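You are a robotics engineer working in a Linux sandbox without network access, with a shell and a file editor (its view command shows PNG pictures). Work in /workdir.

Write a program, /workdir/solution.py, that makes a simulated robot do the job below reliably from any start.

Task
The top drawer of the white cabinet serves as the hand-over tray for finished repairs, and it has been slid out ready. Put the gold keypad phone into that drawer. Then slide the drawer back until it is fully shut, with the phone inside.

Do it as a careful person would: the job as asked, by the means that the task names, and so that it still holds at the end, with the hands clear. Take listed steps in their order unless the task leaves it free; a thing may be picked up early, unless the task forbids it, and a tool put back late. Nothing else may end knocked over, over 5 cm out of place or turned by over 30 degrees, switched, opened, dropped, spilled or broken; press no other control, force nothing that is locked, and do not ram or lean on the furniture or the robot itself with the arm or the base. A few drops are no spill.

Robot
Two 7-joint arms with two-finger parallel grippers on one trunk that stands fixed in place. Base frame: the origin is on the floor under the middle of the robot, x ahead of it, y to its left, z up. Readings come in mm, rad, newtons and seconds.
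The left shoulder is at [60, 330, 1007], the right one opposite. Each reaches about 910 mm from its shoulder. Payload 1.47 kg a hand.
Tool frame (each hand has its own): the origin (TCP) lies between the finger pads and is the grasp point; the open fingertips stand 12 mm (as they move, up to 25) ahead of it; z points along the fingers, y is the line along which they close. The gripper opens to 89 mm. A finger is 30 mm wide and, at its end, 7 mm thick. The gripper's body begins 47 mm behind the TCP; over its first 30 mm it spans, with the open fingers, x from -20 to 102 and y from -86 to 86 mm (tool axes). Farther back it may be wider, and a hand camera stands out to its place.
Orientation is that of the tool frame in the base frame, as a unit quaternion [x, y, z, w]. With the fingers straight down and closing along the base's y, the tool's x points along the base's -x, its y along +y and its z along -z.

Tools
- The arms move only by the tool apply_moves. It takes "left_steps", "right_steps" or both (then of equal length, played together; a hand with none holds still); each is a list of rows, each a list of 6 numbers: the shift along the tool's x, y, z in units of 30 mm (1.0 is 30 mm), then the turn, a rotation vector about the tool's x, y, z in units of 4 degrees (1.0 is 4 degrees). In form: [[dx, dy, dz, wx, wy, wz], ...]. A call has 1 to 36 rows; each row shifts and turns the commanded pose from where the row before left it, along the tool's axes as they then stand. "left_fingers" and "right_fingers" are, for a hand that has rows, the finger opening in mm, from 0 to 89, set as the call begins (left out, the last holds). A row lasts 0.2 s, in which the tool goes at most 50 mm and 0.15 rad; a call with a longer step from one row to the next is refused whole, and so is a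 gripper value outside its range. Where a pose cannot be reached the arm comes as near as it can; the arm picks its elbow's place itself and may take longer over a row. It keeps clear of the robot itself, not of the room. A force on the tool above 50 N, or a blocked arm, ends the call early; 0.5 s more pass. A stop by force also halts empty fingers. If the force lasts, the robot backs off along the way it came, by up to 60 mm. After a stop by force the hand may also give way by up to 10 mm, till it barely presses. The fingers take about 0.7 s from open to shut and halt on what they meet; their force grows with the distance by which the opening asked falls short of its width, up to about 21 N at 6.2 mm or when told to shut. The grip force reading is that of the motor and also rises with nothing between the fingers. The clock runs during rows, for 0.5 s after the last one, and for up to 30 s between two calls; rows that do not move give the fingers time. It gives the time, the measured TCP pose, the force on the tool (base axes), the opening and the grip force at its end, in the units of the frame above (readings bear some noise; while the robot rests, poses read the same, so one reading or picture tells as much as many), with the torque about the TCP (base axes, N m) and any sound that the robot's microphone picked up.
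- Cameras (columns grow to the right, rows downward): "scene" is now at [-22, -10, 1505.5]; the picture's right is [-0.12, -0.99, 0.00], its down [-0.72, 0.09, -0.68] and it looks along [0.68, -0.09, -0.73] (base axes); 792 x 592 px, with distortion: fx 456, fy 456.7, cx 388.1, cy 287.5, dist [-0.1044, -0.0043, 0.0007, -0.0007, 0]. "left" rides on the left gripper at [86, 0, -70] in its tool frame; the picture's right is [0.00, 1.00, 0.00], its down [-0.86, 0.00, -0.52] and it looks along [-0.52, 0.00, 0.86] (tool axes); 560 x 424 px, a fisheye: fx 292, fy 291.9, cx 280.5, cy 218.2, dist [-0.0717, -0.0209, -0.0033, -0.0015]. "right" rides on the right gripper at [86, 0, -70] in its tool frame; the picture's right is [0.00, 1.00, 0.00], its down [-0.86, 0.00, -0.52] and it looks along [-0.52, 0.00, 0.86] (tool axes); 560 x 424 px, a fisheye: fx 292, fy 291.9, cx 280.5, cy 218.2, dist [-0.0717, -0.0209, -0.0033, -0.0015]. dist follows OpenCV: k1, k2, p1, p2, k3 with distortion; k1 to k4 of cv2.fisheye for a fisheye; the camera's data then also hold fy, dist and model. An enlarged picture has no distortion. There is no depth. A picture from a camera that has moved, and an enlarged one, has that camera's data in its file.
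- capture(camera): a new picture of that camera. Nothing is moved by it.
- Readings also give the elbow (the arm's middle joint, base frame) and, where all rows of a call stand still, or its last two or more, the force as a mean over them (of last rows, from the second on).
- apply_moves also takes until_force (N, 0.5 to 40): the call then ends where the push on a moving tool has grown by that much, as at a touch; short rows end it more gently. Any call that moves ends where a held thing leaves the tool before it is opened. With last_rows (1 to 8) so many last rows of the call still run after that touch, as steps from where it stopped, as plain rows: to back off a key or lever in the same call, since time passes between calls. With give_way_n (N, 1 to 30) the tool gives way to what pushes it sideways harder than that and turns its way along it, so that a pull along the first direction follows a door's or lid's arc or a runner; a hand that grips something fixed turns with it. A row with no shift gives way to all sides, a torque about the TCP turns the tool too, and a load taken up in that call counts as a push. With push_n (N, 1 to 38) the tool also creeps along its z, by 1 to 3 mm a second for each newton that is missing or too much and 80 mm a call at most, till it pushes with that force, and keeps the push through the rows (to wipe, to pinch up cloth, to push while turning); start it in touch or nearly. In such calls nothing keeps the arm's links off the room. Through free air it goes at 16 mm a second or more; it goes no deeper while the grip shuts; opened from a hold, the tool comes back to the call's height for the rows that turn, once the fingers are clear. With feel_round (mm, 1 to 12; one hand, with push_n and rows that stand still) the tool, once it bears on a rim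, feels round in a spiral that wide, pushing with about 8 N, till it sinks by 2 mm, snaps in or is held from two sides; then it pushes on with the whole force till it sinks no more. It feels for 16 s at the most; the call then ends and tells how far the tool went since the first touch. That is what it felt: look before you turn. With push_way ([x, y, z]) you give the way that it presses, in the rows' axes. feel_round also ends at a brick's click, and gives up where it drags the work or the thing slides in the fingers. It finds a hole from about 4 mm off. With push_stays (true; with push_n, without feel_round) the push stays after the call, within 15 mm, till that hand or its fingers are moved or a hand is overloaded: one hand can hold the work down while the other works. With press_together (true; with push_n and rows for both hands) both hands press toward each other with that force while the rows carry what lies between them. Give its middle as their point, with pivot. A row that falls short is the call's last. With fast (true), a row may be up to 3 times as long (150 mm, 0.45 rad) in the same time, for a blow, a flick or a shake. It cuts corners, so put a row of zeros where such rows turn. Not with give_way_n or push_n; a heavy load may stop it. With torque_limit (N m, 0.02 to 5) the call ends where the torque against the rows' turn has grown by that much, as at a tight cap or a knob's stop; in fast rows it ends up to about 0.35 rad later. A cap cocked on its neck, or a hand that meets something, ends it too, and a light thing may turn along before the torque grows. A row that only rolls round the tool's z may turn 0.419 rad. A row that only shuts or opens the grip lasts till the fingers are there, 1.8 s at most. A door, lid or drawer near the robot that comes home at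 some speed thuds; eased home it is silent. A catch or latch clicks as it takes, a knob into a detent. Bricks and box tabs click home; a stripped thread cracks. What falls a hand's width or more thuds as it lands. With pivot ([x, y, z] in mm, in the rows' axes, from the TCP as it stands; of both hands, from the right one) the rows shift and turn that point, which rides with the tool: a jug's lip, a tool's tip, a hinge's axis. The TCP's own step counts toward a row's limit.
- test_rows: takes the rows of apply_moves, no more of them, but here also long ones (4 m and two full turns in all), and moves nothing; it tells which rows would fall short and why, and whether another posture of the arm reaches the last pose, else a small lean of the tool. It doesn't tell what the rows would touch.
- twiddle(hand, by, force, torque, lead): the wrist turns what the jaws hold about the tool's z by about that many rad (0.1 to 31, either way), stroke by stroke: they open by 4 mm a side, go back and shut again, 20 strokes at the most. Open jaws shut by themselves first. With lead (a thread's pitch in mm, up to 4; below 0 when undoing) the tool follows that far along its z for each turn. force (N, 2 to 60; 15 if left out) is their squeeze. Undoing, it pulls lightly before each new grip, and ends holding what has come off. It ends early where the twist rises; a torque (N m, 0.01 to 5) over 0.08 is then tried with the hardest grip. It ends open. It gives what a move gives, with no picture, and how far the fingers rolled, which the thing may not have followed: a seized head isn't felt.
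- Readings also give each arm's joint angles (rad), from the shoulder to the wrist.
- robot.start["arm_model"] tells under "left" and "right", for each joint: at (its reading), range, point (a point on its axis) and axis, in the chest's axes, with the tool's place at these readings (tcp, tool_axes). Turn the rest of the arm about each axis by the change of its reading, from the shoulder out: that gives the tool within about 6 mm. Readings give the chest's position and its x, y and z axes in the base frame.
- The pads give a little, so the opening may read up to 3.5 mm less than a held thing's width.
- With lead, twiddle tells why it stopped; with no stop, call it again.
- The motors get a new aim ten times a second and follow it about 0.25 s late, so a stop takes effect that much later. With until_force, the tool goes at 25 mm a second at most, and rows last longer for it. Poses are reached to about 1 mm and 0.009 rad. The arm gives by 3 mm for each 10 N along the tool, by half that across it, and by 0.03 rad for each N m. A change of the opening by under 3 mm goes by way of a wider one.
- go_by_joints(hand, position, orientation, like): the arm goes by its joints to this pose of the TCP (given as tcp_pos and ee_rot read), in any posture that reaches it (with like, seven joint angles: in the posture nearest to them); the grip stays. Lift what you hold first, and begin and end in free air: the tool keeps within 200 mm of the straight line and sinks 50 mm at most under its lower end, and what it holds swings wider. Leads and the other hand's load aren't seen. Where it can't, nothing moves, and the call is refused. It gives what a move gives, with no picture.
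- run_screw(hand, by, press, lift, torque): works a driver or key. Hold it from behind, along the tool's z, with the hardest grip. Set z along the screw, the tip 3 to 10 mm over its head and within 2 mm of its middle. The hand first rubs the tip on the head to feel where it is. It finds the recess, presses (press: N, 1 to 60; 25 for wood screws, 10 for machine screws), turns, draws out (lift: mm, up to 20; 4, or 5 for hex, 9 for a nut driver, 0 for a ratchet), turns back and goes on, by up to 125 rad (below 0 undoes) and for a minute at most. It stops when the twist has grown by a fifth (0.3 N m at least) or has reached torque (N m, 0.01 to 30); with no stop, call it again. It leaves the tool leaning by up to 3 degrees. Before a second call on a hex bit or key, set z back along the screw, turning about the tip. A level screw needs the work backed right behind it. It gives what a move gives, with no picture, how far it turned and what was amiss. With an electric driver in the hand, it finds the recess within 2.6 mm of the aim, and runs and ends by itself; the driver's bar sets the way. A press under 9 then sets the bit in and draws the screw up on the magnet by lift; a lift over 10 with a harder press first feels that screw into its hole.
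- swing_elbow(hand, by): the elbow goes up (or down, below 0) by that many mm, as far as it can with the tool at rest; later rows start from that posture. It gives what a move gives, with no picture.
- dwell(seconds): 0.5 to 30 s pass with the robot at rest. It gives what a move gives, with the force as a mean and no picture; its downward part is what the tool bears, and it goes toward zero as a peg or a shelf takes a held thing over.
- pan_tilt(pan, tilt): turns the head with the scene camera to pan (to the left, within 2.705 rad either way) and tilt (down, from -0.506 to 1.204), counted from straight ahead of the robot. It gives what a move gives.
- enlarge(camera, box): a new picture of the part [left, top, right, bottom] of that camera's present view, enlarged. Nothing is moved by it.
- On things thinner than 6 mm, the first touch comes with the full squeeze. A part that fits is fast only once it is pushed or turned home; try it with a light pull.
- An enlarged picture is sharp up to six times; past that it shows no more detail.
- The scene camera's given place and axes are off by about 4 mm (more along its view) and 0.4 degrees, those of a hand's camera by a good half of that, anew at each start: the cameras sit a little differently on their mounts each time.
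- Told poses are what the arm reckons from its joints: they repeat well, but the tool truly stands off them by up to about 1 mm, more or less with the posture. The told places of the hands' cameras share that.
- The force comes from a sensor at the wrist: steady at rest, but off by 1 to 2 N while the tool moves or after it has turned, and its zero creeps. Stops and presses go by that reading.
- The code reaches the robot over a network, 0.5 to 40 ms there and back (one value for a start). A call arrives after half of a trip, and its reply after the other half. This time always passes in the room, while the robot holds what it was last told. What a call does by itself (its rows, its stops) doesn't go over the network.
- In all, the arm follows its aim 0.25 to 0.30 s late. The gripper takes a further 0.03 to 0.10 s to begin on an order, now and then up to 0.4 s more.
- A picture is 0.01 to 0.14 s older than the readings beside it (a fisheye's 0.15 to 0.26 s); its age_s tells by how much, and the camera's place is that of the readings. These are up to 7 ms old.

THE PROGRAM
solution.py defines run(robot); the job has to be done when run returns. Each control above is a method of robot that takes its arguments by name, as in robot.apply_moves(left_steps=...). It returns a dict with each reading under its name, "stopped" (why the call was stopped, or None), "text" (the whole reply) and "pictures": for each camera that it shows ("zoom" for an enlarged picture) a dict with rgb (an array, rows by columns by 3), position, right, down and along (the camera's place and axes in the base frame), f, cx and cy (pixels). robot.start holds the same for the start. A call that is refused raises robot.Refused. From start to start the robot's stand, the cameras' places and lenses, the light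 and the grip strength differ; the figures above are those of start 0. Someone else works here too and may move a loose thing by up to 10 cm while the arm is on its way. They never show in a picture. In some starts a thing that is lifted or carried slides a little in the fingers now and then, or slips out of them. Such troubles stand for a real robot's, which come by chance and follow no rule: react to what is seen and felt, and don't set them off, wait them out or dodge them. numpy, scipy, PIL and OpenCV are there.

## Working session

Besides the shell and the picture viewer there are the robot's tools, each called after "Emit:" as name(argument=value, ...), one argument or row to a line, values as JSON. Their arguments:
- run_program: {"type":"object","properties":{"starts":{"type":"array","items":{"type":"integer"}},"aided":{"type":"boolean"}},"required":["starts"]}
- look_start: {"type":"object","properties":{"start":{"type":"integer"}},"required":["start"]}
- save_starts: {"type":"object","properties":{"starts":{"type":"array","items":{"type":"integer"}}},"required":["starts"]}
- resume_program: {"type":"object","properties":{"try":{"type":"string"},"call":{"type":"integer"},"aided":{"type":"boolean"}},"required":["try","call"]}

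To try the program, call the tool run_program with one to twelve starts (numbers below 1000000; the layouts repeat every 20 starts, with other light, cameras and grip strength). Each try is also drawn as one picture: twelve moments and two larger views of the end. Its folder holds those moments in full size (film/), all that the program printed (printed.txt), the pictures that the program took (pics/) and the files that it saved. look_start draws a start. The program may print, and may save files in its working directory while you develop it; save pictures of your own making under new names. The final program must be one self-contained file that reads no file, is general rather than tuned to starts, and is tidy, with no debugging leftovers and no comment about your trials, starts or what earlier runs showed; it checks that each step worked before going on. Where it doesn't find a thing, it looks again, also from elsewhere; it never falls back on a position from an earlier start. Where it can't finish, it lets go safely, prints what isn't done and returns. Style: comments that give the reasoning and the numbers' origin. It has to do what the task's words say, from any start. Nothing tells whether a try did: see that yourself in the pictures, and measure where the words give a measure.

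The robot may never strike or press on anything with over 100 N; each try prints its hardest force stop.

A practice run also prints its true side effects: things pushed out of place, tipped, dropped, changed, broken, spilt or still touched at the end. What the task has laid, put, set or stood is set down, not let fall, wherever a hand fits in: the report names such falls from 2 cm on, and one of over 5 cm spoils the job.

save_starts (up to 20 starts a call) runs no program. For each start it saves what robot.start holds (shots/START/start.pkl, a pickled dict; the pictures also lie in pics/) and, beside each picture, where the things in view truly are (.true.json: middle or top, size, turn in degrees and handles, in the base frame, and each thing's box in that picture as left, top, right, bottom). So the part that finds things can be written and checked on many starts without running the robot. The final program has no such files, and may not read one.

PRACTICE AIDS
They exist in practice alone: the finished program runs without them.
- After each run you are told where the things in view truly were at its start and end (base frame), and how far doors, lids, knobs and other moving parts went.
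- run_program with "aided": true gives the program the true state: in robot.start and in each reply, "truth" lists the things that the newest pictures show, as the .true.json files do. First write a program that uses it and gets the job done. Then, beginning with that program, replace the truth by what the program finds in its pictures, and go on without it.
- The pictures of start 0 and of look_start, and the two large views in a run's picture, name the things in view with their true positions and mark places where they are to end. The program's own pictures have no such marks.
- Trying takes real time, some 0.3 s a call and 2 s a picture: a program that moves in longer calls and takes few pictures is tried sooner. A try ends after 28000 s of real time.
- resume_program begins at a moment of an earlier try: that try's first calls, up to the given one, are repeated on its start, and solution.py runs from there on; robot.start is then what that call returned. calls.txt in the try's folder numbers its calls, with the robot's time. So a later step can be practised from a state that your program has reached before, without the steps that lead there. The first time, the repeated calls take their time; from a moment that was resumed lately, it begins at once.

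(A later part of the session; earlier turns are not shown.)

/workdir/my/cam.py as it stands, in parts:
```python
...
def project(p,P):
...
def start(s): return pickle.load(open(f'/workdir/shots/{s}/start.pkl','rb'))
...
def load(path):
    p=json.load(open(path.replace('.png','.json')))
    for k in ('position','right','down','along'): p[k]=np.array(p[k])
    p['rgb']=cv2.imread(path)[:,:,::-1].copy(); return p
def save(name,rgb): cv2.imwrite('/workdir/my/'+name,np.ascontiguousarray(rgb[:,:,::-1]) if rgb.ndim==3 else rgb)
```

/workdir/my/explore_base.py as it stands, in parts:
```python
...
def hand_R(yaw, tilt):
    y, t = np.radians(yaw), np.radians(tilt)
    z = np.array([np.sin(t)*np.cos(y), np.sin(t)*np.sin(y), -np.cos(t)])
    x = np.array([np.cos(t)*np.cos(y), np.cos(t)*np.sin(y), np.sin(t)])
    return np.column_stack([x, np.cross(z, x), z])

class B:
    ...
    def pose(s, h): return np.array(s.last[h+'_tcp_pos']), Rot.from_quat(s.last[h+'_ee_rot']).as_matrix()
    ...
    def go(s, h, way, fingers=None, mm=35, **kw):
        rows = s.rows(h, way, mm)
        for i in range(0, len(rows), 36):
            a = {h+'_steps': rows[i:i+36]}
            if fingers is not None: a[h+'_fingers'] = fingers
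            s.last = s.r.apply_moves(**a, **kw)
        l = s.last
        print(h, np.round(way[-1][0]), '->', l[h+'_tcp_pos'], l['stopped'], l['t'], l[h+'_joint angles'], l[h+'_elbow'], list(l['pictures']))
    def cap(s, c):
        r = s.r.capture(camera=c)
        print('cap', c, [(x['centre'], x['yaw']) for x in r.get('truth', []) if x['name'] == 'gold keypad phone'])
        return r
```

Emit:
run_program(
  starts=[0],
  aided=true,
)

```text
start 0: the program ran to its end; ended at 19 s after 12 calls; force stops 0; side effects: none; picture: runs/003_start0/film.png
truly, at the start (base frame, mm): gold keypad phone middle [788.0, 10.0, 876.0], turned -90.0 degrees; top spares cabinet drawer inside top [736.0, 40.0, 728.0], turned -90.0 degrees; top spares cabinet drawer middle [672.0, 40.0, 744.0], slid to 200.0 (shut 0.0, open 445.0); parcel scale tare button middle [714.0, 175.0, 889.0], slid to -0.0 (shut 0.0, open 2.0); nylon pry stick middle [576.0, 160.0, 731.0], turned -82.0 degrees; insulating tape middle [600.0, -120.0, 738.0], turned -90.0 degrees; marker pen middle [650.0, 160.0, 737.0], turned -85.0 degrees; yellow dead cell tub middle [760.0, -175.0, 900.0], turned -90.0 degrees; parcel scale middle [800.0, 230.0, 879.0], turned -90.0 degrees
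truly, at the end (base frame, mm): gold keypad phone middle [788.0, 10.0, 876.0], turned -90.0 degrees; top spares cabinet drawer inside top [736.0, 40.0, 728.0], turned -90.0 degrees; top spares cabinet drawer middle [672.0, 40.0, 744.0], slid to 200.0 (shut 0.0, open 445.0); parcel scale tare button middle [714.0, 175.0, 889.0], slid to -0.0 (shut 0.0, open 2.0); nylon pry stick middle [576.0, 160.0, 731.0], turned -82.0 degrees; insulating tape middle [600.0, -120.0, 738.0], turned -90.0 degrees; yellow dead cell tub middle [760.0, -175.0, 900.0], turned -90.0 degrees; marker pen middle [650.0, 160.0, 737.0], turned -85.0 degrees; blue screen cloth middle [493.0, -492.0, 761.0], its own corners [[398.0, -405.0, 761.0], [405.0, -582.0, 761.0], [582.0, -576.0, 761.0], [576.0, -400.0, 761.0]], 100% lying open; phone zero key middle [739.0, 10.0, 882.0], slid to -0.0 (shut 0.0, open 1.0); phone hash key middle [739.0, -5.0, 882.0], slid to -0.0 (shut 0.0, open 1.0); phone eight key middle [748.0, 10.0, 882.0], slid to -0.0 (shut 0.0, open 1.0); phone nine key middle [748.0, -5.0, 882.0], slid to -0.0 (shut 0.0, open 1.0)
truly, parts that move: top spares cabinet drawer slides from 0 (shut) to 445 (open) mm: 200 at the start, 200 to 200 on the way, 200 at the end; parcel scale tare button slides from 0 (shut) to 2 (open) mm: -0 at the start, -0 to -0 on the way, -0 at the end; phone zero key slides from 0 (shut) to 1 (open) mm: -0 at the start, -0 to -0 on the way, -0 at the end; phone hash key slides from 0 (shut) to 1 (open) mm: -0 at the start, -0 to -0 on the way, -0 at the end; phone eight key slides from 0 (shut) to 1 (open) mm: -0 at the start, -0 to -0 on the way, -0 at the end; phone nine key slides from 0 (shut) to 1 (open) mm: -0 at the start, -0 to -0 on the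 way, -0 at the end
right [ 380 -200 1050] -> [379.3, -200.0, 1050.0] None 6.7 [0.806, 0.063, -1.237, 2.562, 1.368, 2.063, -2.59] [120.0, -339.0, 1298.1] []
left [ 380  200 1050] -> [380.1, 200.1, 1049.9] None 10.0 [1.087, -0.546, -0.543, 2.225, -0.276, 1.407, -0.916] [31.1, 443.1, 1281.1] []
left [ 380  200 1050] -> [380.0, 200.0, 1050.0] None 11.3 [1.082, -0.553, -0.538, 2.232, -0.279, 1.4, -0.904] [28.9, 445.1, 1279.9] []
left [ 380  200 1050] -> [380.1, 200.0, 1050.0] None 12.7 [1.086, -0.546, -0.543, 2.225, -0.274, 1.407, -0.918] [31.0, 442.9, 1281.0] []
left [ 380  200 1050] -> [380.0, 200.0, 1050.0] None 14.0 [1.084, -0.553, -0.538, 2.232, -0.281, 1.4, -0.913] [30.0, 444.9, 1280.1] []
left [ 380  200 1050] -> [379.3, 199.7, 1050.1] None 16.6 [0.887, -0.503, -0.393, 2.236, -0.19, 1.381, -0.206] [12.9, 418.9, 1286.9] []
left [ 380  200 1050] -> [380.1, 200.2, 1049.5] None 19.1 [0.735, -0.476, -0.281, 2.236, -0.126, 1.368, 0.504] [3.0, 401.0, 1291.2] []
```

```bash
cd /workdir/my; ls ../runs/003_start0/pics; python3 -c "
from cam import *
import glob
f=sorted(glob.glob('../runs/003_start0/pics/*zoom.png'))
print(open(f[0].replace('png','json')).read())
S=2.5
xs=np.arange(-110,120,1/S); zs=np.arange(190,-40,-1/S)
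X,Z=np.meshgrid(xs,zs)
out=[]
for x in f:
    p=load(x); uv=project(p,np.stack([X+380,X*0+200,Z+1050],-1)).astype(np.float32)
    im=cv2.remap(p['rgb'],uv[...,0],uv[...,1],cv2.INTER_CUBIC)
    im=(255*(im/255.)**.7).astype(np.uint8)
    o=im.copy()
    for g in range(-100,121,20):
        c=int((g+110)*S); cv2.line(o,(c,0),(c,2000),(255,0,0),1); cv2.putText(im,str(g),(c-12,im.shape[0]-4),0,.4,(0,0,255))
    for g in range(-20,190,20):
        c=int((190-g)*S); cv2.line(o,(0,c),(2000,c),(255,0,0),1); cv2.putText(im,str(g),(0,c-2),0,.4,(0,0,255))
    out.append(cv2.addWeighted(im,.7,o,.3,0))
out.append(out[0]*0)
print(p['rgb'].shape)
save('a.png',np.vstack([np.hstack(out[:3]),np.hstack(out[3:])]))
"
```

```text
000_left.json
000_left.png
000_right.json
000_right.png
000_scene.json
000_scene.png
005_zoom.json
005_zoom.png
008_zoom.json
008_zoom.png
010_zoom.json
010_zoom.png
012_zoom.json
012_zoom.png
015_zoom.json
015_zoom.png
{"position": [379.7, -291.0, 1115.8], "right": [1.0, -0.0003, 0.0009], "down": [0.0008, -0.2807, -0.9598], "along": [0.0005, 0.9598, -0.2807], "f": 369.5, "cx": 281.4, "cy": 485.8, "age_s": 0.244}
(560, 560, 3)
```

View /workdir/my/a.png

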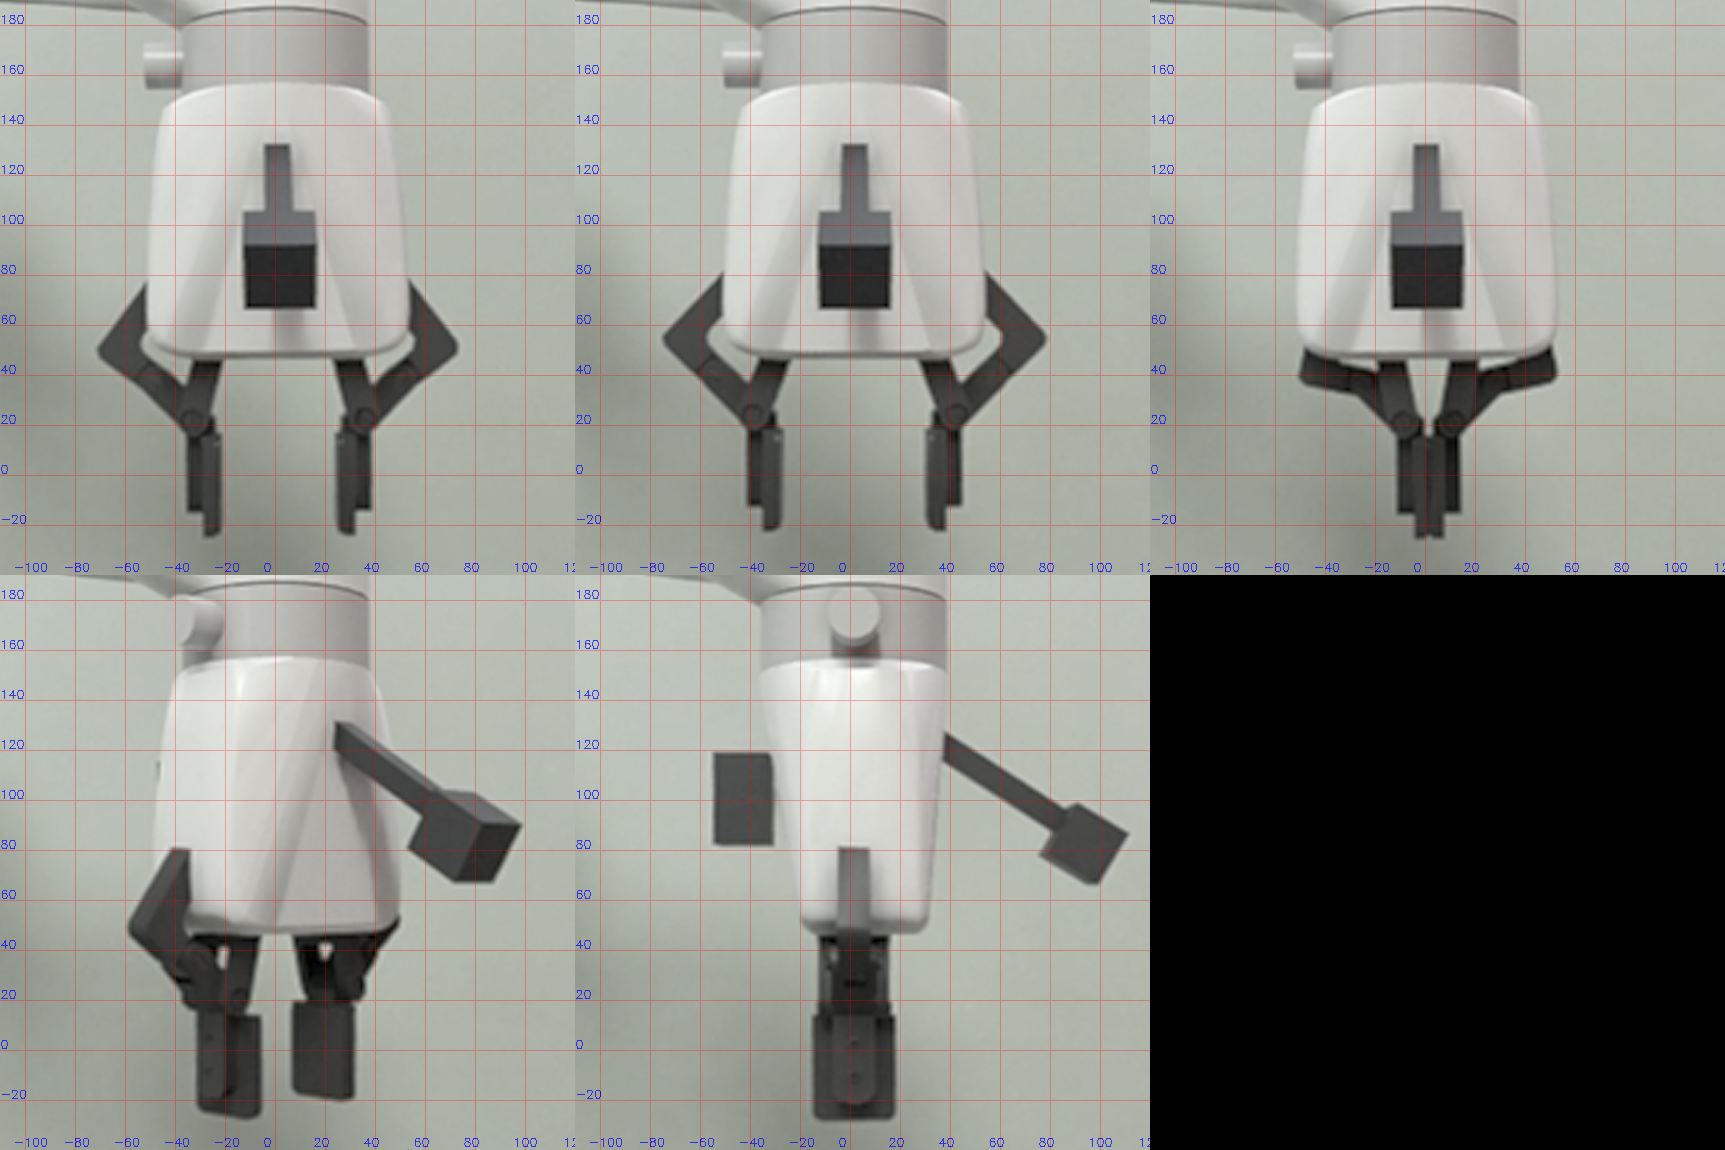

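```bash
cd /workdir/my; cat > sec.py <<'E'
from cam import *
from scipy.ndimage import gaussian_filter1d
from scipy.signal import find_peaks
f=['008','010','012','015']
S=4
img=np.full((220*S,320*S,3),255,np.uint8)
cols=[(255,0,0),(0,160,0),(0,0,255),(200,0,200)]
for n,c in zip(f,cols):
    p=load(f'../runs/002_start0/pics/{n}_left.png'); o=p['position']
    xs=np.arange(400,760,.5); ys=np.arange(-20,70,1.)
    X,Y=np.meshgrid(xs,ys); uv=project(p,np.stack([X,Y,X*0+837],-1)).astype(np.float32)
    g=cv2.remap(p['rgb'].mean(2).astype(np.float32),uv[...,0],uv[...,1],cv2.INTER_CUBIC).mean(0)
    d=gaussian_filter1d(g,1.5,order=1)
    pk,_=find_peaks(abs(d),prominence=.6)
    print(n,o,[(float(xs[k]),round(float(d[k]),1)) for k in pk])
    for k in pk:
        pts=[(int((o[0]+(xs[k]-o[0])*(z-o[2])/(837-o[2])-400)*S),int((900-z)*S)) for z in (900,680)]
        cv2.line(img,*pts,c,1,cv2.LINE_AA)
for x in range(400,720,20): cv2.putText(img,str(x),((x-400)*S,870),0,.4,(0,0,0)); cv2.line(img,((x-400)*S,0),((x-400)*S,900),(220,220,220))
for z in range(700,900,20): cv2.putText(img,str(z),(0,(900-z)*S),0,.4,(0,0,0)); cv2.line(img,(0,(900-z)*S),(2000,(900-z)*S),(220,220,220))
save('a.png',img)
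E
python3 sec.py
```

```text
008 [ 485.    40.3 1138.5] [(412.0, 0.9), (415.0, -3.9), (417.5, 4.6), (421.0, -1.2), (442.0, 1.9), (445.5, -6.8), (448.5, 27.2), (452.0, -23.6), (456.0, -4.8), (475.5, 1.3), (480.0, 31.0), (497.0, -16.8), (500.0, 6.8), (506.5, -3.8), (513.0, 2.9), (624.5, -2.9), (647.5, 3.1), (652.0, 2.0), (655.0, -19.9)]
010 [ 565.4   41.4 1139.9] [(419.5, 1.3), (437.0, -0.8), (450.0, 2.5), (460.0, -3.7), (463.0, 20.0), (466.0, -15.9), (471.5, -4.6), (475.5, 3.0), (478.5, -1.8), (482.5, 25.7), (499.0, -20.4), (507.5, 9.2), (515.5, -7.2), (524.0, -3.7), (526.0, 5.2), (532.0, 4.0), (640.5, -1.5), (648.0, -3.5), (660.5, 5.8), (663.5, -1.1), (676.5, -0.9), (680.0, 0.8), (688.5, -1.0), (702.0, -1.1), (705.0, 1.2), (708.0, -0.9), (713.5, -1.1), (729.0, 1.3), (734.5, -23.7)]
012 [ 644.5   41.3 1140.1] [(405.5, 0.8), (412.0, -0.7), (478.0, 18.8), (481.5, -15.7), (484.5, 20.1), (501.0, -16.6), (510.0, -1.1), (514.0, 9.8), (524.5, -5.3), (543.5, -1.4), (546.0, 5.0), (552.0, 5.4), (649.0, -7.4), (652.0, 2.2), (666.5, -0.9), (670.0, 0.8), (678.5, -0.8), (692.0, -1.3), (694.5, 1.2), (698.0, -1.0), (703.0, -1.3), (719.0, 1.2), (721.5, -1.3), (725.0, 0.8), (730.0, -1.3), (736.0, -1.1), (741.0, -2.3), (748.0, 5.4), (750.5, -6.1), (753.0, 1.2)]
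015 [ 706.3   40.9 1124.6] [(428.0, 0.7), (443.5, -0.9), (462.5, 1.0), (483.5, -1.6), (487.5, 29.3), (505.0, -16.3), (514.5, -1.3), (524.0, 12.0), (530.5, 1.1), (534.0, -7.7), (555.5, -1.1), (566.0, 5.0), (571.5, 4.4), (643.5, -11.5), (646.0, 1.9), (659.5, -0.8), (663.5, 1.1), (671.0, -0.8), (685.0, -1.2), (688.0, 1.1), (691.5, -0.8), (696.5, -1.6), (699.5, 0.9), (712.5, 1.1), (715.5, -1.3), (718.5, 0.8), (723.5, -1.3), (730.0, -1.0), (735.0, -2.3), (738.5, 6.9), (741.0, -6.0), (750.0, -1.2)]
```

View /workdir/my/a.png

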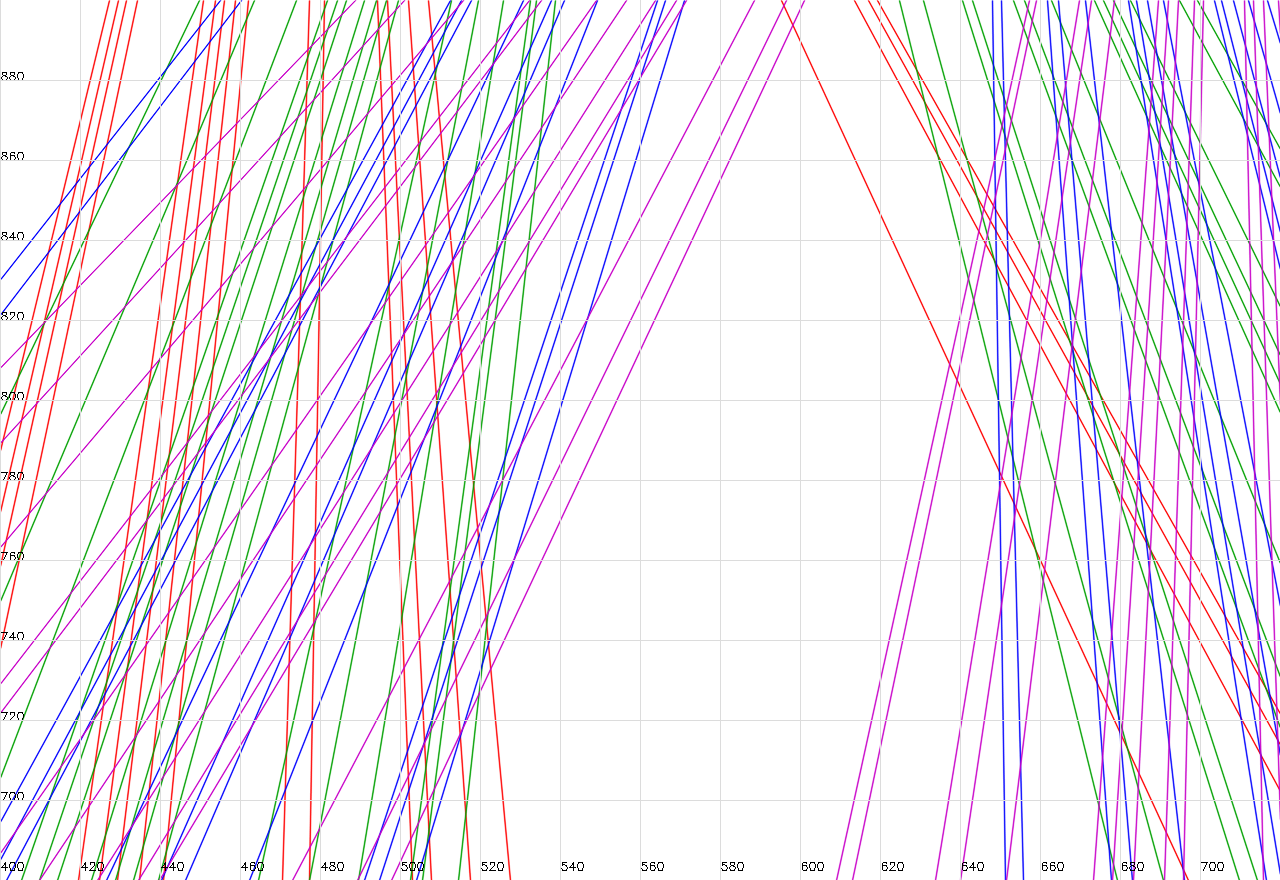

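```bash
cd /workdir/my; cat > clear.py <<'E'
import numpy as np, itertools
from explore_base import hand_R
def edges(V,step=3):
    V=np.array(V,float); out=[]
    for a,b in itertools.combinations(V,2):
        out.append(np.linspace(a,b,int(np.linalg.norm(a-b)/step)+2))
    return np.vstack(out)
def box(x,y,z): return edges(list(itertools.product(x,y,z)))
def hand(gap):
    k=72+(gap-46)*.42; kz=-50-(gap-46)*.42; h=gap/2
    P=[box((-55,-31),(-19,19),(-82,-118)),
       edges([(x,y,-48) for x in (-20,29) for y in (-50,50)]+[(x,y,-150) for x,y in ((37,22),(37,-22),(-37,22),(-37,-22),(22,44),(22,-44),(-22,44),(-22,-44))]),
       edges([(x,y,-z) for x,z in ((75,79),(95,67),(107,87),(87,98)) for y in (-12,12)]),
       edges([(38,0,-123),(82,0,-88)]),
       edges([(40*np.cos(a),40*np.sin(a),z) for a in np.arange(8)*np.pi/4 for z in (-150,-280)],6),
       box((-10,10),(37,53),(-155,-185))]
    for s in (-1,1):
        P+=[box((-15,15),(s*h,s*(h+14)),(23,-17)),edges([(x,s*y,z) for x in (-7,7) for y,z in ((h+14,-17),(k,kz),(50,-80))])]
    return np.vstack(P)
rects=[(480,498,690,827),(498,510,690,802),(650,1200,830,870)]
def clear(P):
    d=np.full(P.shape[:-2],1e9)
    for x0,x1,z0,z1 in rects:
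        dx=np.maximum(x0-P[...,0],P[...,0]-x1); dz=np.maximum(z0-P[...,1],P[...,1]-z1)
        s=np.hypot(np.maximum(dx,0),np.maximum(dz,0))+np.minimum(np.maximum(dx,dz),0)
        d=np.minimum(d,s.min(-1))
    return d
if __name__=='__main__':
  for gap in (46,56):
    H=hand(gap)
    print('gap',gap,'  yaw:',list(range(0,91,10)))
    for t in (-10,0,10,20,30,40,50,60):
        o=[]
        for yaw in range(0,91,10):
            R=hand_R(-yaw,t); P=H@R.T; low=P[:,2].min()
            c=R@np.array([-15*np.sin(np.radians(t)),0,18]); c[2]=low+5
            if gap==46: P=np.vstack([P,box((-56.5,56.5),(-24,24),(-6,6))@hand_R(-yaw,0).T+c])
            P=np.unique(np.round(P[:,[0,2]]/1.5)*1.5,axis=0)
            xs=np.arange(530,640,2.); best=[]
            for z in np.arange(729-low,900,10):
                d=clear(P[None]+np.stack([xs,xs*0+z],-1)[:,None]); best.append((d.max(),xs[d.argmax()]))
            o.append(f'{min(best)[0]:5.1f}@{best[0][1]:.0f}')
        print(t,*o)
E
python3 clear.py
```

```text
gap 46   yaw: [0, 10, 20, 30, 40, 50, 60, 70, 80, 90]
-10  -8.5@556  -8.5@566  -8.5@568  -8.5@568  -5.5@566  -1.5@568   5.9@578   6.5@584   5.5@588   4.8@588
0  -6.5@550  -8.0@550  -7.5@552  -5.5@554  -4.5@564   0.0@570   4.0@580   5.7@588   4.6@590   4.6@590
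10  -3.5@562  -5.0@554  -5.5@554  -2.0@568   1.5@570   3.5@578   6.5@588   6.5@592   4.5@590   4.8@588
20  -1.0@582  -2.3@580  -1.5@582   1.3@582   6.4@582   7.5@588  10.4@594   5.5@594   4.8@592   4.2@588
30  -1.5@600  -1.5@602  -1.5@600   2.0@600   6.0@598  11.5@598   9.9@600   6.0@598   3.5@594   4.0@590
40   0.0@620  -1.2@620  -0.7@618   1.3@616   5.5@614  11.5@610  10.1@604   5.5@602   4.0@598   4.0@592
50  -2.7@638  -2.5@638   0.8@638   2.0@632   6.2@628   9.3@624  10.0@614   6.5@606   4.0@600   4.0@592
60  -8.5@530  -8.5@530  -8.5@530  -8.5@530  -7.5@638  -0.0@636   8.0@634   6.0@616   3.5@604   4.0@592
gap 56   yaw: [0, 10, 20, 30, 40, 50, 60, 70, 80, 90]
-10   0.0@534  -3.5@538  -5.0@542  -5.0@548  -2.0@556   2.4@566   5.9@578   3.5@584   1.6@586   0.2@588
0   5.5@538   1.5@540  -1.0@546  -1.0@552  -1.0@560   0.0@570   3.5@580   3.2@588   1.5@590   1.5@590
10   0.0@540  -1.5@546  -2.2@552  -1.0@566   1.5@570   2.5@580   6.3@588   2.3@592   0.0@592   0.2@588
20  -1.0@582  -2.3@580  -1.5@582   1.3@582   4.8@582   5.3@590   6.0@596   2.5@596   0.3@594   0.3@590
30  -1.5@600  -1.5@602  -1.5@600   2.0@600   6.0@598   9.5@600   6.5@602   3.0@600   1.0@598   1.2@592
40   0.0@620  -1.2@620  -0.7@618   1.3@616   5.5@614  11.5@610   7.0@608   2.5@604  -0.5@600  -0.5@594
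50  -2.7@638  -2.5@638   0.8@638   2.0@632   6.2@628   9.3@624   7.5@614   3.0@608  -0.5@602  -0.5@594
60  -8.5@530  -8.5@530  -8.5@530  -8.5@530  -7.5@638  -0.0@636   6.8@634   3.0@616   0.0@606  -0.5@594
```

```bash
cd /workdir; python3 - <<'E'
s=open('my/explore_base.py').read()
s=s.replace("l[h+'_joint angles'], l[h+'_elbow'], list(l['pictures']))","l[h+'_wrist_force'], l[h+'_wrist_torque'], l[h+'_finger_gap'], l[h+'_gripper_force'], [x for x in l['text'].split('\\n') if 'sound' in x or 'heard' in x])")
s=s.replace("[(x['centre'], x['yaw']) for","[(x['centre'], x.get('yaw'), x.get('tilt'), x.get('foot_top_z')) for")
c=open('my/clear.py').read()
c=c[c.index('def edges'):c.index("if __name__")]
s+='import itertools\n'+c+'''
def tip(g): return 12-42+np.sqrt(55**2-(g/2-9)**2)
def phone(r):
    x=[x for x in r['truth'] if x['name']=='gold keypad phone'][0]
    return np.array(x['centre']), (x['yaw']+180)%180-90
def run(robot):
    b = B(robot)
    T={x['name']:x for x in robot.start['truth']}
    c,_=phone(robot.start)
    off=np.array(T['top spares cabinet drawer']['handles'][0])-[440,40,761]
    h,o,sg=('left','right',1) if c[1]>-10 else ('right','left',-1)
    p, R = b.pose(o)
    b.go(o, [([300, -sg*380, 1100], R)])
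    p, R = b.pose(h)
    b.go(h, [(p, hand_R(-90, 0)), (p, hand_R(0, 0))])
    b.cap('scene')
    for d,t in ((-300,25),(-220,25),(-140,20),(-60,20)):
        R=hand_R(0,t)
        b.go(h,[(np.array([c[0]+d,c[1],1130])-R@[86,0,-70],R)]); r=b.cap(h)
    t=40
    for up in (70,25,25):
        c0=c; c,yaw=phone(r)
        if up==25 and b.pose(h)[0][2]<940 and np.linalg.norm(c-c0)<3: break
        R=hand_R(yaw,t); ax=hand_R(yaw,0)[:,0]
        g=c-4*ax; g[2]=870+15*np.sin(np.radians(t))+tip(66)*np.cos(np.radians(t))
        b.go(h,[(g+[0,0,up],R)]*2,fingers=66); r=b.cap(h)
    b.go(h,[(g-[0,0,5],R)],mm=3,until_force=3)
    p,_=b.pose(h); print('touch',p-g)
    g[2]=p[2]+(tip(46)-tip(66))*np.cos(np.radians(t))+1
    b.go(h,[(g,R)]); 
    b.go(h,[(g,R)],fingers=0); b.cap(h)
    b.go(h,[(g+[0,0,15],R)],mm=8); b.cap(h)
    R=hand_R(-sg*53,t); H=hand(50); P=H@R.T; low=P[:,2].min()
    cc=R@np.array([-15*np.sin(np.radians(t)),0,18]); cc[2]=low+5
    P=np.vstack([P,box((-56.5,56.5),(-24,24),(-6,6))@hand_R(-sg*53,0).T+cc])
    P=np.unique(np.round(P[:,[0,2]]/1.5)*1.5,axis=0); xs=np.arange(530,640,2.); way=[]
    for z in np.arange(g[2]+15,729-low+10,-15):
        d=clear(P[None]+np.stack([xs,xs*0+z],-1)[:,None]); d=np.minimum(d,18)-abs(xs-600)*.01
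        way.append((np.array([xs[d.argmax()],-2,z])+off,R))
    b.go(h,way[:1],mm=20); b.cap(h); b.cap('scene')
    if b.last[h+'_finger_gap']<30: return
    b.go(h,way[1:],until_force=5); b.cap(h)
    if b.last[h+'_finger_gap']<30: return
    q=way[-1][0].copy(); q[2]=720-low
    b.go(h,[(q,R)],mm=3,until_force=3); b.cap(h); b.cap('scene')
    p,_=b.pose(h); print('floor',p[2]+low)
    b.go(h,[(p,R)],fingers=57)
    b.go(h,way[::-1]+[(way[0][0]+[0,0,60],R)],mm=15); b.cap(h)
    R=hand_R(0,70)
    q=np.array([480-25-30,40,800])+off
    b.go(h,[(q+[0,0,170],R),(q,R)],fingers=0); b.cap(h)
    b.go(h,[(q+[60,0,0],R)],mm=5,until_force=2)
    b.go(h,[(q+[130,0,0],R)],mm=5,until_force=20)
    b.go(h,[(q+[210,0,0],R)],mm=5,until_force=20)
    b.go(h,[(q+[245,0,0],R)],mm=2,until_force=10); b.cap(h); b.cap('scene')
    b.go(h,[(q+[100,0,0],R)]); b.cap(h)
'''
open('solution.py','w').write(s)
E
```

```text
(no output)
```

Emit:
run_program(
  starts=[0,1,5],
  aided=true,
)

```text
start 0: the program ran to its end; ended at 61 s after 42 calls; force stops 0; side effects: none; picture: runs/004_start0/film.png
truly, at the start (base frame, mm): gold keypad phone middle [788.0, 10.0, 876.0], turned -90.0 degrees; top spares cabinet drawer inside top [736.0, 40.0, 728.0], turned -90.0 degrees; top spares cabinet drawer middle [672.0, 40.0, 744.0], slid to 200.0 (shut 0.0, open 445.0); parcel scale tare button middle [714.0, 175.0, 889.0], slid to -0.0 (shut 0.0, open 2.0); nylon pry stick middle [576.0, 160.0, 731.0], turned -82.0 degrees; insulating tape middle [600.0, -120.0, 738.0], turned -90.0 degrees; marker pen middle [650.0, 160.0, 737.0], turned -85.0 degrees; yellow dead cell tub middle [760.0, -175.0, 900.0], turned -90.0 degrees; parcel scale middle [800.0, 230.0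, 879.0], turned -90.0 degrees
truly, at the end (base frame, mm): top spares cabinet drawer middle [872.0, 40.0, 744.0], slid to -0.0 (shut 0.0, open 445.0); parcel scale tare button middle [714.0, 175.0, 889.0], slid to -0.0 (shut 0.0, open 2.0); yellow dead cell tub middle [760.0, -175.0, 900.0], turned -90.0 degrees; parcel scale middle [800.0, 230.0, 879.0], turned -90.0 degrees; second spares cabinet drawer middle [872.0, 40.0, 609.0], slid to 0.0 (shut 0.0, open 445.0); blue screen cloth middle [493.0, -492.0, 761.0], its own corners [[398.0, -405.0, 761.0], [405.0, -582.0, 761.0], [582.0, -576.0, 761.0], [576.0, -400.0, 761.0]], 100% lying open
truly, parts that move: top spares cabinet drawer slides from 0 (shut) to 445 (open) mm: 200 at the start, -0 to 200 on the way, -0 at the end; parcel scale tare button slides from 0 (shut) to 2 (open) mm: -0 at the start, -0 to -0 on the way, -0 at the end; phone zero key slides from 0 (shut) to 1 (open) mm: -0 at the start, -0 to -0 on the way, -0 at the end; phone star key slides from 0 (shut) to 1 (open) mm: -0 at the start, -0 to -0 on the way, -0 at the end; phone hash key slides from 0 (shut) to 1 (open) mm: -0 at the start, -0 to -0 on the way, -0 at the end; phone eight key slides from 0 (shut) to 1 (open) mm: -0 at the start, -0 to -0 on the way, -0 at the end; phone seven key slides from 0 (shut) to 1 (open) mm: -0 at the start, -0 to -0 on the way, -0 at the end; phone nine key slides from 0 (shut) to 1 (open) mm: -0 at the start, -0 to -0 on the way, -0 at the end
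 11.0, 876.0], -90.0, 90, [870.0, 882.0])]
left [784.  10. 913.] -> [784.1, 10.2, 912.8] None 24.5 [0.0, 0.4, -0.6] [-0.05, 0.02, -0.03] 47.9 20.5 []
cap left [([788.0, 11.0, 890.0], -89.0, 90, [884.0, 896.0])]
left [584.  -2. 913.] -> [583.6, -1.1, 914.1] None 27.4 [0.3, 0.1, -0.1] [0.03, 0.08, -0.02] 47.9 21.1 []
cap left [([586.0, -3.0, 890.0], -143.0, 90, [884.0, 896.0])]
cap scene [([586.0, -3.0, 890.0], -143.0, 90, [884.0, 896.0])]
left [598.  -2. 778.] -> [598.8, -2.3, 777.9] None 33.7 [0.1, -0.2, -0.8] [0.01, 0.01, 0.01] 47.9 20.8 []
cap left [([602.0, -4.0, 752.0], -143.0, 94, [742.0, 762.0])]
left [598.  -2. 747.] -> [598.6, -2.3, 763.4] stopped in row 7 (left hand): the force on the tool changed by as much as was asked; the commanded pose now lies on the row's line, as far along as the tool got 35.6 [-0.1, -0.1, -0.5] [0.03, -0.01, 0.02] 47.9 21.1 []
cap left [([601.0, -4.0, 737.0], -143.0, 93, [728.0, 746.0])]
cap scene [([601.0, -4.0, 737.0], -143.0, 93, [728.0, 746.0])]
floor 736.1391636629654
left [599.  -2. 763.] -> [598.7, -2.3, 763.4] None 36.9 [0.2, 0.3, 0.1] [-0.02, 0.03, -0.04] 57.1 0.0 []
left [584.  -2. 973.] -> [583.6, -3.3, 973.6] None 41.6 [0.1, 0.2, 0.1] [0.0, 0.01, -0.02] 57.1 0.0 []
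cap left [([602.0, -4.0, 734.0], -143.0, 90, [728.0, 740.0])]
left [425.  40. 800.] -> [425.3, 39.6, 800.3] None 45.2 [-0.1, 0.1, -0.2] [0.01, -0.04, -0.02] 0.0 16.0 []
cap left [([602.0, -4.0, 734.0], -143.0, 90, [728.0, 740.0])]
left [485.  40. 800.] -> [449.9, 39.8, 799.8] stopped in row 7 (left hand): the force on the tool changed by as much as was asked; the commanded pose now lies on the row's line, as far along as the tool got 47.1 [0.1, 0.2, 0.2] [-0.01, 0.04, -0.03] 0.0 16.1 []
left [555.  40. 800.] -> [552.9, 39.3, 799.8] None 52.0 [-4.0, -0.6, 1.0] [0.03, -0.06, 0.03] 0.0 14.7 []
left [635.  40. 800.] -> [635.9, 39.7, 800.0] None 56.7 [-0.2, 0.1, -0.1] [0.0, -0.03, -0.01] 0.0 15.9 []
left [670.  40. 800.] -> [649.6, 39.5, 799.8] stopped in row 11 (left hand): the force on the tool changed by as much as was asked; the commanded pose now lies on the row's line, as far along as the tool got 59.4 [-0.6, 0.2, 0.3] [0.0, 0.01, 0.0] 0.0 15.3 ['heard: click']
cap left [([802.0, -4.0, 734.0], -143.0, 90, [728.0, 740.0])]
cap scene [([802.0, -4.0, 734.0], -143.0, 90, [728.0, 740.0])]
left [525.  40. 800.] -> [525.1, 39.7, 801.0] None 60.8 [-0.1, -0.1, 0.1] [0.01, 0.01, 0.02] 0.0 16.0 []
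cap left [([802.0, -4.0, 734.0], -143.0, 90, [728.0, 740.0])]

start 1: the program ran to its end; ended at 60 s after 42 calls; force stops 0; side effects: none; picture: runs/004_start1/film.png
truly, at the start (base frame, mm): gold keypad phone middle [738.0, 60.0, 876.0], turned -90.0 degrees; top spares cabinet drawer inside top [686.0, 90.0, 728.0], turned -90.0 degrees; top spares cabinet drawer middle [622.0, 90.0, 744.0], slid to 200.0 (shut 0.0, open 445.0); yellow dead cell tub middle [710.0, -125.0, 900.0], turned -90.0 degrees; insulating tape middle [550.0, -70.0, 738.0], turned -90.0 degrees; phone end key middle [729.0, 45.0, 882.0], slid to -0.0 (shut 0.0, open 1.0); phone ok key middle [729.0, 60.0, 882.0], slid to -0.0 (shut 0.0, open 1.0); phone call key middle [729.0, 74.0, 882.0], slid to -0.0 (shut 0.0, open 1.0); parcel scale tare button middle [664.0, 225.0, 889.0], slid to -0.0 (shut 0.0, open 2.0); blue screen cloth middle [443.0, -442.0, 761.0], its own corners [[348.0, -355.0, 761.0], [355.0, -532.0, 761.0], [532.0, -526.0, 761.0], [526.0, -350.0, 761.0]], 100% lying open
truly, at the end (base frame, mm): top spares cabinet drawer middle [822.0, 90.0, 744.0], slid to -0.0 (shut 0.0, open 445.0); parcel scale tare button middle [664.0, 225.0, 889.0], slid to -0.0 (shut 0.0, open 2.0); yellow dead cell tub middle [710.0, -125.0, 900.0], turned -90.0 degrees; parcel scale middle [750.0, 280.0, 879.0], turned -90.0 degrees; blue screen cloth middle [443.0, -442.0, 761.0], its own corners [[348.0, -355.0, 761.0], [355.0, -532.0, 761.0], [532.0, -526.0, 761.0], [526.0, -350.0, 761.0]], 100% lying open; second spares cabinet drawer middle [822.0, 90.0, 609.0], slid to 0.0 (shut 0.0, open 445.0)
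truly, parts that move: top spares cabinet drawer slides from 0 (shut) to 445 (open) mm: 200 at the start, -0 to 200 on the way, -0 at the end; phone end key slides from 0 (shut) to 1 (open) mm: -0 at the start, -0 to -0 on the way, -0 at the end; phone ok key slides from 0 (shut) to 1 (open) mm: -0 at the start, -0 to -0 on the way, -0 at the end; phone call key slides from 0 (shut) to 1 (open) mm: -0 at the start, -0 to -0 on the way, -0 at the end; parcel scale tare button slides from 0 (shut) to 2 (open) mm: -0 at the start, -0 to -0 on the way, -0 at the end; phone zero key slides from 0 (shut) to 1 (open) mm: -0 at the start, -0 to -0 on the way, -0 at the end; phone hash key slides from 0 (shut) to 1 (open) mm: -0 at the start, -0 to -0 on the way, -0 at the end; phone star key slides from 0 (shut) to 1 (open) mm: -0 at the start, -0 to -0 on the way, -0 at the end
, 59.0, 876.0], -90.0, 90, [870.0, 882.0])]
left [734.  60. 914.] -> [733.6, 60.3, 912.5] None 22.8 [0.2, 0.0, -0.5] [0.0, 0.03, 0.0] 48.1 27.7 []
cap left [([738.0, 60.0, 889.0], -90.0, 90, [883.0, 896.0])]
left [534.  48. 914.] -> [534.5, 47.8, 914.7] None 25.5 [0.0, -0.1, -0.8] [0.02, 0.03, 0.02] 48.1 28.2 []
cap left [([537.0, 44.0, 892.0], -144.0, 90, [886.0, 899.0])]
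cap scene [([537.0, 44.0, 892.0], -144.0, 90, [886.0, 899.0])]
left [548.  48. 779.] -> [548.1, 47.8, 778.7] None 31.8 [0.5, 0.1, -0.4] [0.03, 0.07, -0.03] 48.1 27.5 []
cap left [([551.0, 44.0, 756.0], -143.0, 90, [750.0, 763.0])]
left [548.  48. 747.] -> [547.8, 47.5, 757.3] stopped in row 9 (left hand): the force on the tool changed by as much as was asked; the commanded pose now lies on the row's line, as far along as the tool got 34.2 [-0.2, 0.5, 0.4] [0.03, -0.04, 0.0] 48.1 27.5 []
cap left [([550.0, 44.0, 735.0], -144.0, 90, [728.0, 741.0])]
cap scene [([550.0, 44.0, 735.0], -144.0, 90, [728.0, 741.0])]
floor 730.0391636629654
left [548.  48. 757.] -> [547.7, 47.5, 757.3] None 35.5 [-0.1, -0.1, -0.2] [0.0, -0.03, 0.01] 57.2 0.1 []
left [534.  48. 974.] -> [533.7, 48.1, 974.6] None 40.2 [-0.4, 0.0, -0.2] [-0.02, -0.06, 0.02] 57.2 0.1 []
cap left [([550.0, 44.0, 734.0], -143.0, 90, [728.0, 740.0])]
left [375.  90. 800.] -> [375.2, 90.8, 799.0] None 45.0 [-0.9, 0.1, -0.5] [-0.03, -0.14, 0.0] 0.0 22.6 []
cap left [([550.0, 44.0, 734.0], -143.0, 90, [728.0, 740.0])]
left [435.  90. 800.] -> [400.4, 89.3, 800.4] stopped in row 7 (left hand): the force on the tool changed by as much as was asked; the commanded pose now lies on the row's line, as far along as the tool got 46.9 [0.6, -0.1, 0.1] [0.01, 0.05, 0.02] 0.0 22.8 []
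left [505.  90. 800.] -> [503.7, 89.1, 799.8] None 51.7 [-3.1, -0.9, 0.5] [0.02, -0.02, 0.03] 0.0 21.8 []
left [585.  90. 800.] -> [586.2, 90.9, 799.7] None 55.6 [-1.8, -0.7, 0.0] [0.01, -0.05, -0.02] 0.0 22.1 []
left [620.  90. 800.] -> [600.0, 91.0, 799.7] stopped in row 11 (left hand): the force on the tool changed by as much as was asked; the commanded pose now lies on the row's line, as far along as the tool got 58.3 [-0.4, 0.1, 0.5] [-0.01, 0.0, -0.01] 0.0 21.8 ['heard: click']
cap left [([750.0, 44.0, 734.0], -143.0, 90, [728.0, 740.0])]
cap scene [([750.0, 44.0, 734.0], -143.0, 90, [728.0, 740.0])]
left [475.  90. 800.] -> [475.1, 89.9, 800.6] None 59.8 [-0.2, 0.1, 0.5] [0.0, 0.04, -0.01] 0.0 22.9 []
cap left [([750.0, 44.0, 734.0], -143.0, 90, [728.0, 740.0])]

start 5: the program ran to its end; ended at 20 s after 30 calls; force stops 0; side effects: none; picture: runs/004_start5/film.png
truly, at the start (base frame, mm): gold keypad phone middle [738.0, -40.0, 876.0], turned -90.0 degrees; top spares cabinet drawer inside top [686.0, -10.0, 728.0], turned -90.0 degrees; top spares cabinet drawer middle [622.0, -10.0, 744.0], slid to 200.0 (shut 0.0, open 445.0); parcel scale tare button middle [664.0, 125.0, 889.0], slid to -0.0 (shut 0.0, open 2.0); yellow dead cell tub middle [710.0, -225.0, 900.0], turned -90.0 degrees; insulating tape middle [550.0, -170.0, 738.0], turned -90.0 degrees; parcel scale middle [750.0, 180.0, 879.0], turned -90.0 degrees; phone hash key middle [689.0, -55.0, 882.0], slid to -0.0 (shut 0.0, open 1.0); nylon pry stick middle [526.0, 110.0, 731.0], turned -82.0 degrees; marker pen middle [600.0, 110.0, 737.0], turned -85.0 degrees; phone end key middle [729.0, -55.0, 882.0], slid to -0.0 (shut 0.0, open 1.0); phone ok key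 middle [729.0, -40.0, 882.0], slid to -0.0 (shut 0.0, open 1.0); phone call key middle [729.0, -26.0, 882.0], slid to -0.0 (shut 0.0, open 1.0)
truly, at the end (base frame, mm): gold keypad phone middle [738.0, -40.0, 876.0], turned -90.0 degrees; top spares cabinet drawer inside top [686.0, -10.0, 728.0], turned -90.0 degrees; top spares cabinet drawer middle [622.0, -10.0, 744.0], slid to 200.0 (shut 0.0, open 445.0); yellow dead cell tub middle [710.0, -225.0, 900.0], turned -90.0 degrees; insulating tape middle [550.0, -170.0, 738.0], turned -90.0 degrees; phone hash key middle [689.0, -55.0, 882.0], slid to -0.0 (shut 0.0, open 1.0); phone zero key middle [689.0, -40.0, 882.0], slid to -0.0 (shut 0.0, open 1.0); phone nine key middle [698.0, -55.0, 882.0], slid to -0.0 (shut 0.0, open 1.0); phone star key middle [689.0, -26.0, 882.0], slid to -0.0 (shut 0.0, open 1.0); phone eight key middle [698.0, -40.0, 882.0], slid to -0.0 (shut 0.0, open 1.0); phone six key middle [707.0, -55.0, 882.0], slid to -0.0 (shut 0.0, open 1.0); phone three key middle [716.0, -55.0, 882.0], slid to -0.0 (shut 0.0, open 1.0); phone four key middle [707.0, -26.0, 882.0], slid to -0.0 (shut 0.0, open 1.0); phone end key middle [729.0, -55.0, 882.0], slid to -0.0 (shut 0.0, open 1.0); phone ok key middle [729.0, -40.0, 882.0], slid to -0.0 (shut 0.0, open 1.0); phone call key middle [729.0, -26.0, 882.0], slid to -0.0 (shut 0.0, open 1.0)
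truly, parts that move: top spares cabinet drawer slides from 0 (shut) to 445 (open) mm: 200 at the start, 200 to 200 on the way, 200 at the end; parcel scale tare button slides from 0 (shut) to 2 (open) mm: -0 at the start, -0 to -0 on the way, -0 at the end; phone hash key slides from 0 (shut) to 1 (open) mm: -0 at the start, -0 to -0 on the way, -0 at the end; phone end key slides from 0 (shut) to 1 (open) mm: -0 at the start, -0 to -0 on the way, -0 at the end; phone ok key slides from 0 (shut) to 1 (open) mm: -0 at the start, -0 to -0 on the way, -0 at the end; phone call key slides from 0 (shut) to 1 (open) mm: -0 at the start, -0 to -0 on the way, -0 at the end; phone zero key slides from 0 (shut) to 1 (open) mm: -0 at the start, -0 to -0 on the way, -0 at the end; phone nine key slides from 0 (shut) to 1 (open) mm: -0 at the start, -0 to -0 on the way, -0 at the end
left [ 300  380 1100] -> [299.5, 380.1, 1099.2] None 2.0 [-0.2, -0.3, -0.1] [0.03, -0.03, 0.0] 88.8 0.1 []
right [ 416. -204. 1066.] -> [415.9, -203.9, 1065.7] None 5.6 [-0.4, -0.4, -0.9] [0.02, -0.01, 0.11] 88.8 0.0 []
cap scene [([738.0, -40.0, 876.0], -90.0, 90, [870.0, 882.0])]
right [ 390.  -40. 1030.] -> [415.9, -203.9, 1065.7] None 6.4 [0.0, -0.3, -0.6] [0.01, 0.03, 0.11] 88.8 0.2 []
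cap right [([738.0, -40.0, 876.0], -90.0, 90, [870.0, 882.0])]
right [ 470.  -40. 1030.] -> [415.9, -203.9, 1065.7] None 7.2 [-0.1, -0.2, -0.6] [-0.01, 0.03, 0.11] 88.8 0.1 []
cap right [([738.0, -40.0, 876.0], -90.0, 90, [870.0, 882.0])]
right [ 541.  -40. 1035.] -> [415.9, -203.9, 1065.7] None 8.0 [-0.1, -0.2, -0.5] [-0.01, 0.02, 0.11] 88.8 0.1 []
cap right [([738.0, -40.0, 876.0], -90.0, 90, [870.0, 882.0])]
right [ 621.  -40. 1035.] -> [415.9, -203.9, 1065.7] None 8.8 [-0.1, -0.3, -0.4] [0.0, 0.02, 0.11] 88.8 0.1 []
cap right [([738.0, -40.0, 876.0], -90.0, 90, [870.0, 882.0])]
right [734. -40. 965.] -> [415.9, -203.9, 1065.7] None 9.6 [0.0, -0.3, -0.6] [0.01, 0.03, 0.12] 66.0 0.0 []
cap right [([738.0, -40.0, 876.0], -90.0, 90, [870.0, 882.0])]
right [734. -40. 920.] -> [415.9, -203.9, 1065.7] None 10.4 [0.0, -0.4, -0.5] [0.02, 0.02, 0.12] 66.0 0.1 []
cap right [([738.0, -40.0, 876.0], -90.0, 90, [870.0, 882.0])]
right [734. -40. 920.] -> [415.9, -203.9, 1065.7] None 11.2 [0.0, -0.4, -0.6] [0.02, 0.03, 0.11] 66.0 0.1 []
cap right [([738.0, -40.0, 876.0], -90.0, 90, [870.0, 882.0])]
right [734. -40. 890.] -> [415.9, -203.9, 1065.7] None 15.3 [0.0, 0.0, -0.1] [-0.01, 0.0, 0.0] 66.0 0.0 []
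touch [-318.1        -163.9         171.12999273]
right [ 734.  -40. 1070.] -> [415.9, -203.9, 1065.7] None 16.1 [0.1, 0.1, 0.0] [-0.01, 0.02, 0.01] 66.0 0.0 []
right [ 734.  -40. 1070.] -> [415.9, -203.9, 1065.7] None 17.4 [0.1, 0.0, 0.0] [-0.01, 0.01, 0.0] 0.0 22.0 []
cap right [([738.0, -40.0, 876.0], -90.0, 90, [870.0, 882.0])]
right [ 734.  -40. 1085.] -> [415.9, -203.9, 1065.7] None 19.0 [0.1, -0.2, 0.1] [0.02, 0.01, 0.0] 0.0 22.6 []
cap right [([738.0, -40.0, 876.0], -90.0, 90, [870.0, 882.0])]
right [ 550.  -52. 1085.] -> [415.9, -203.9, 1065.7] None 20.1 [0.0, 0.1, 0.2] [-0.02, -0.01, 0.0] 0.0 22.2 []
cap right [([738.0, -40.0, 876.0], -90.0, 90, [870.0, 882.0])]
cap scene [([738.0, -40.0, 876.0], -90.0, 90, [870.0, 882.0])]
```

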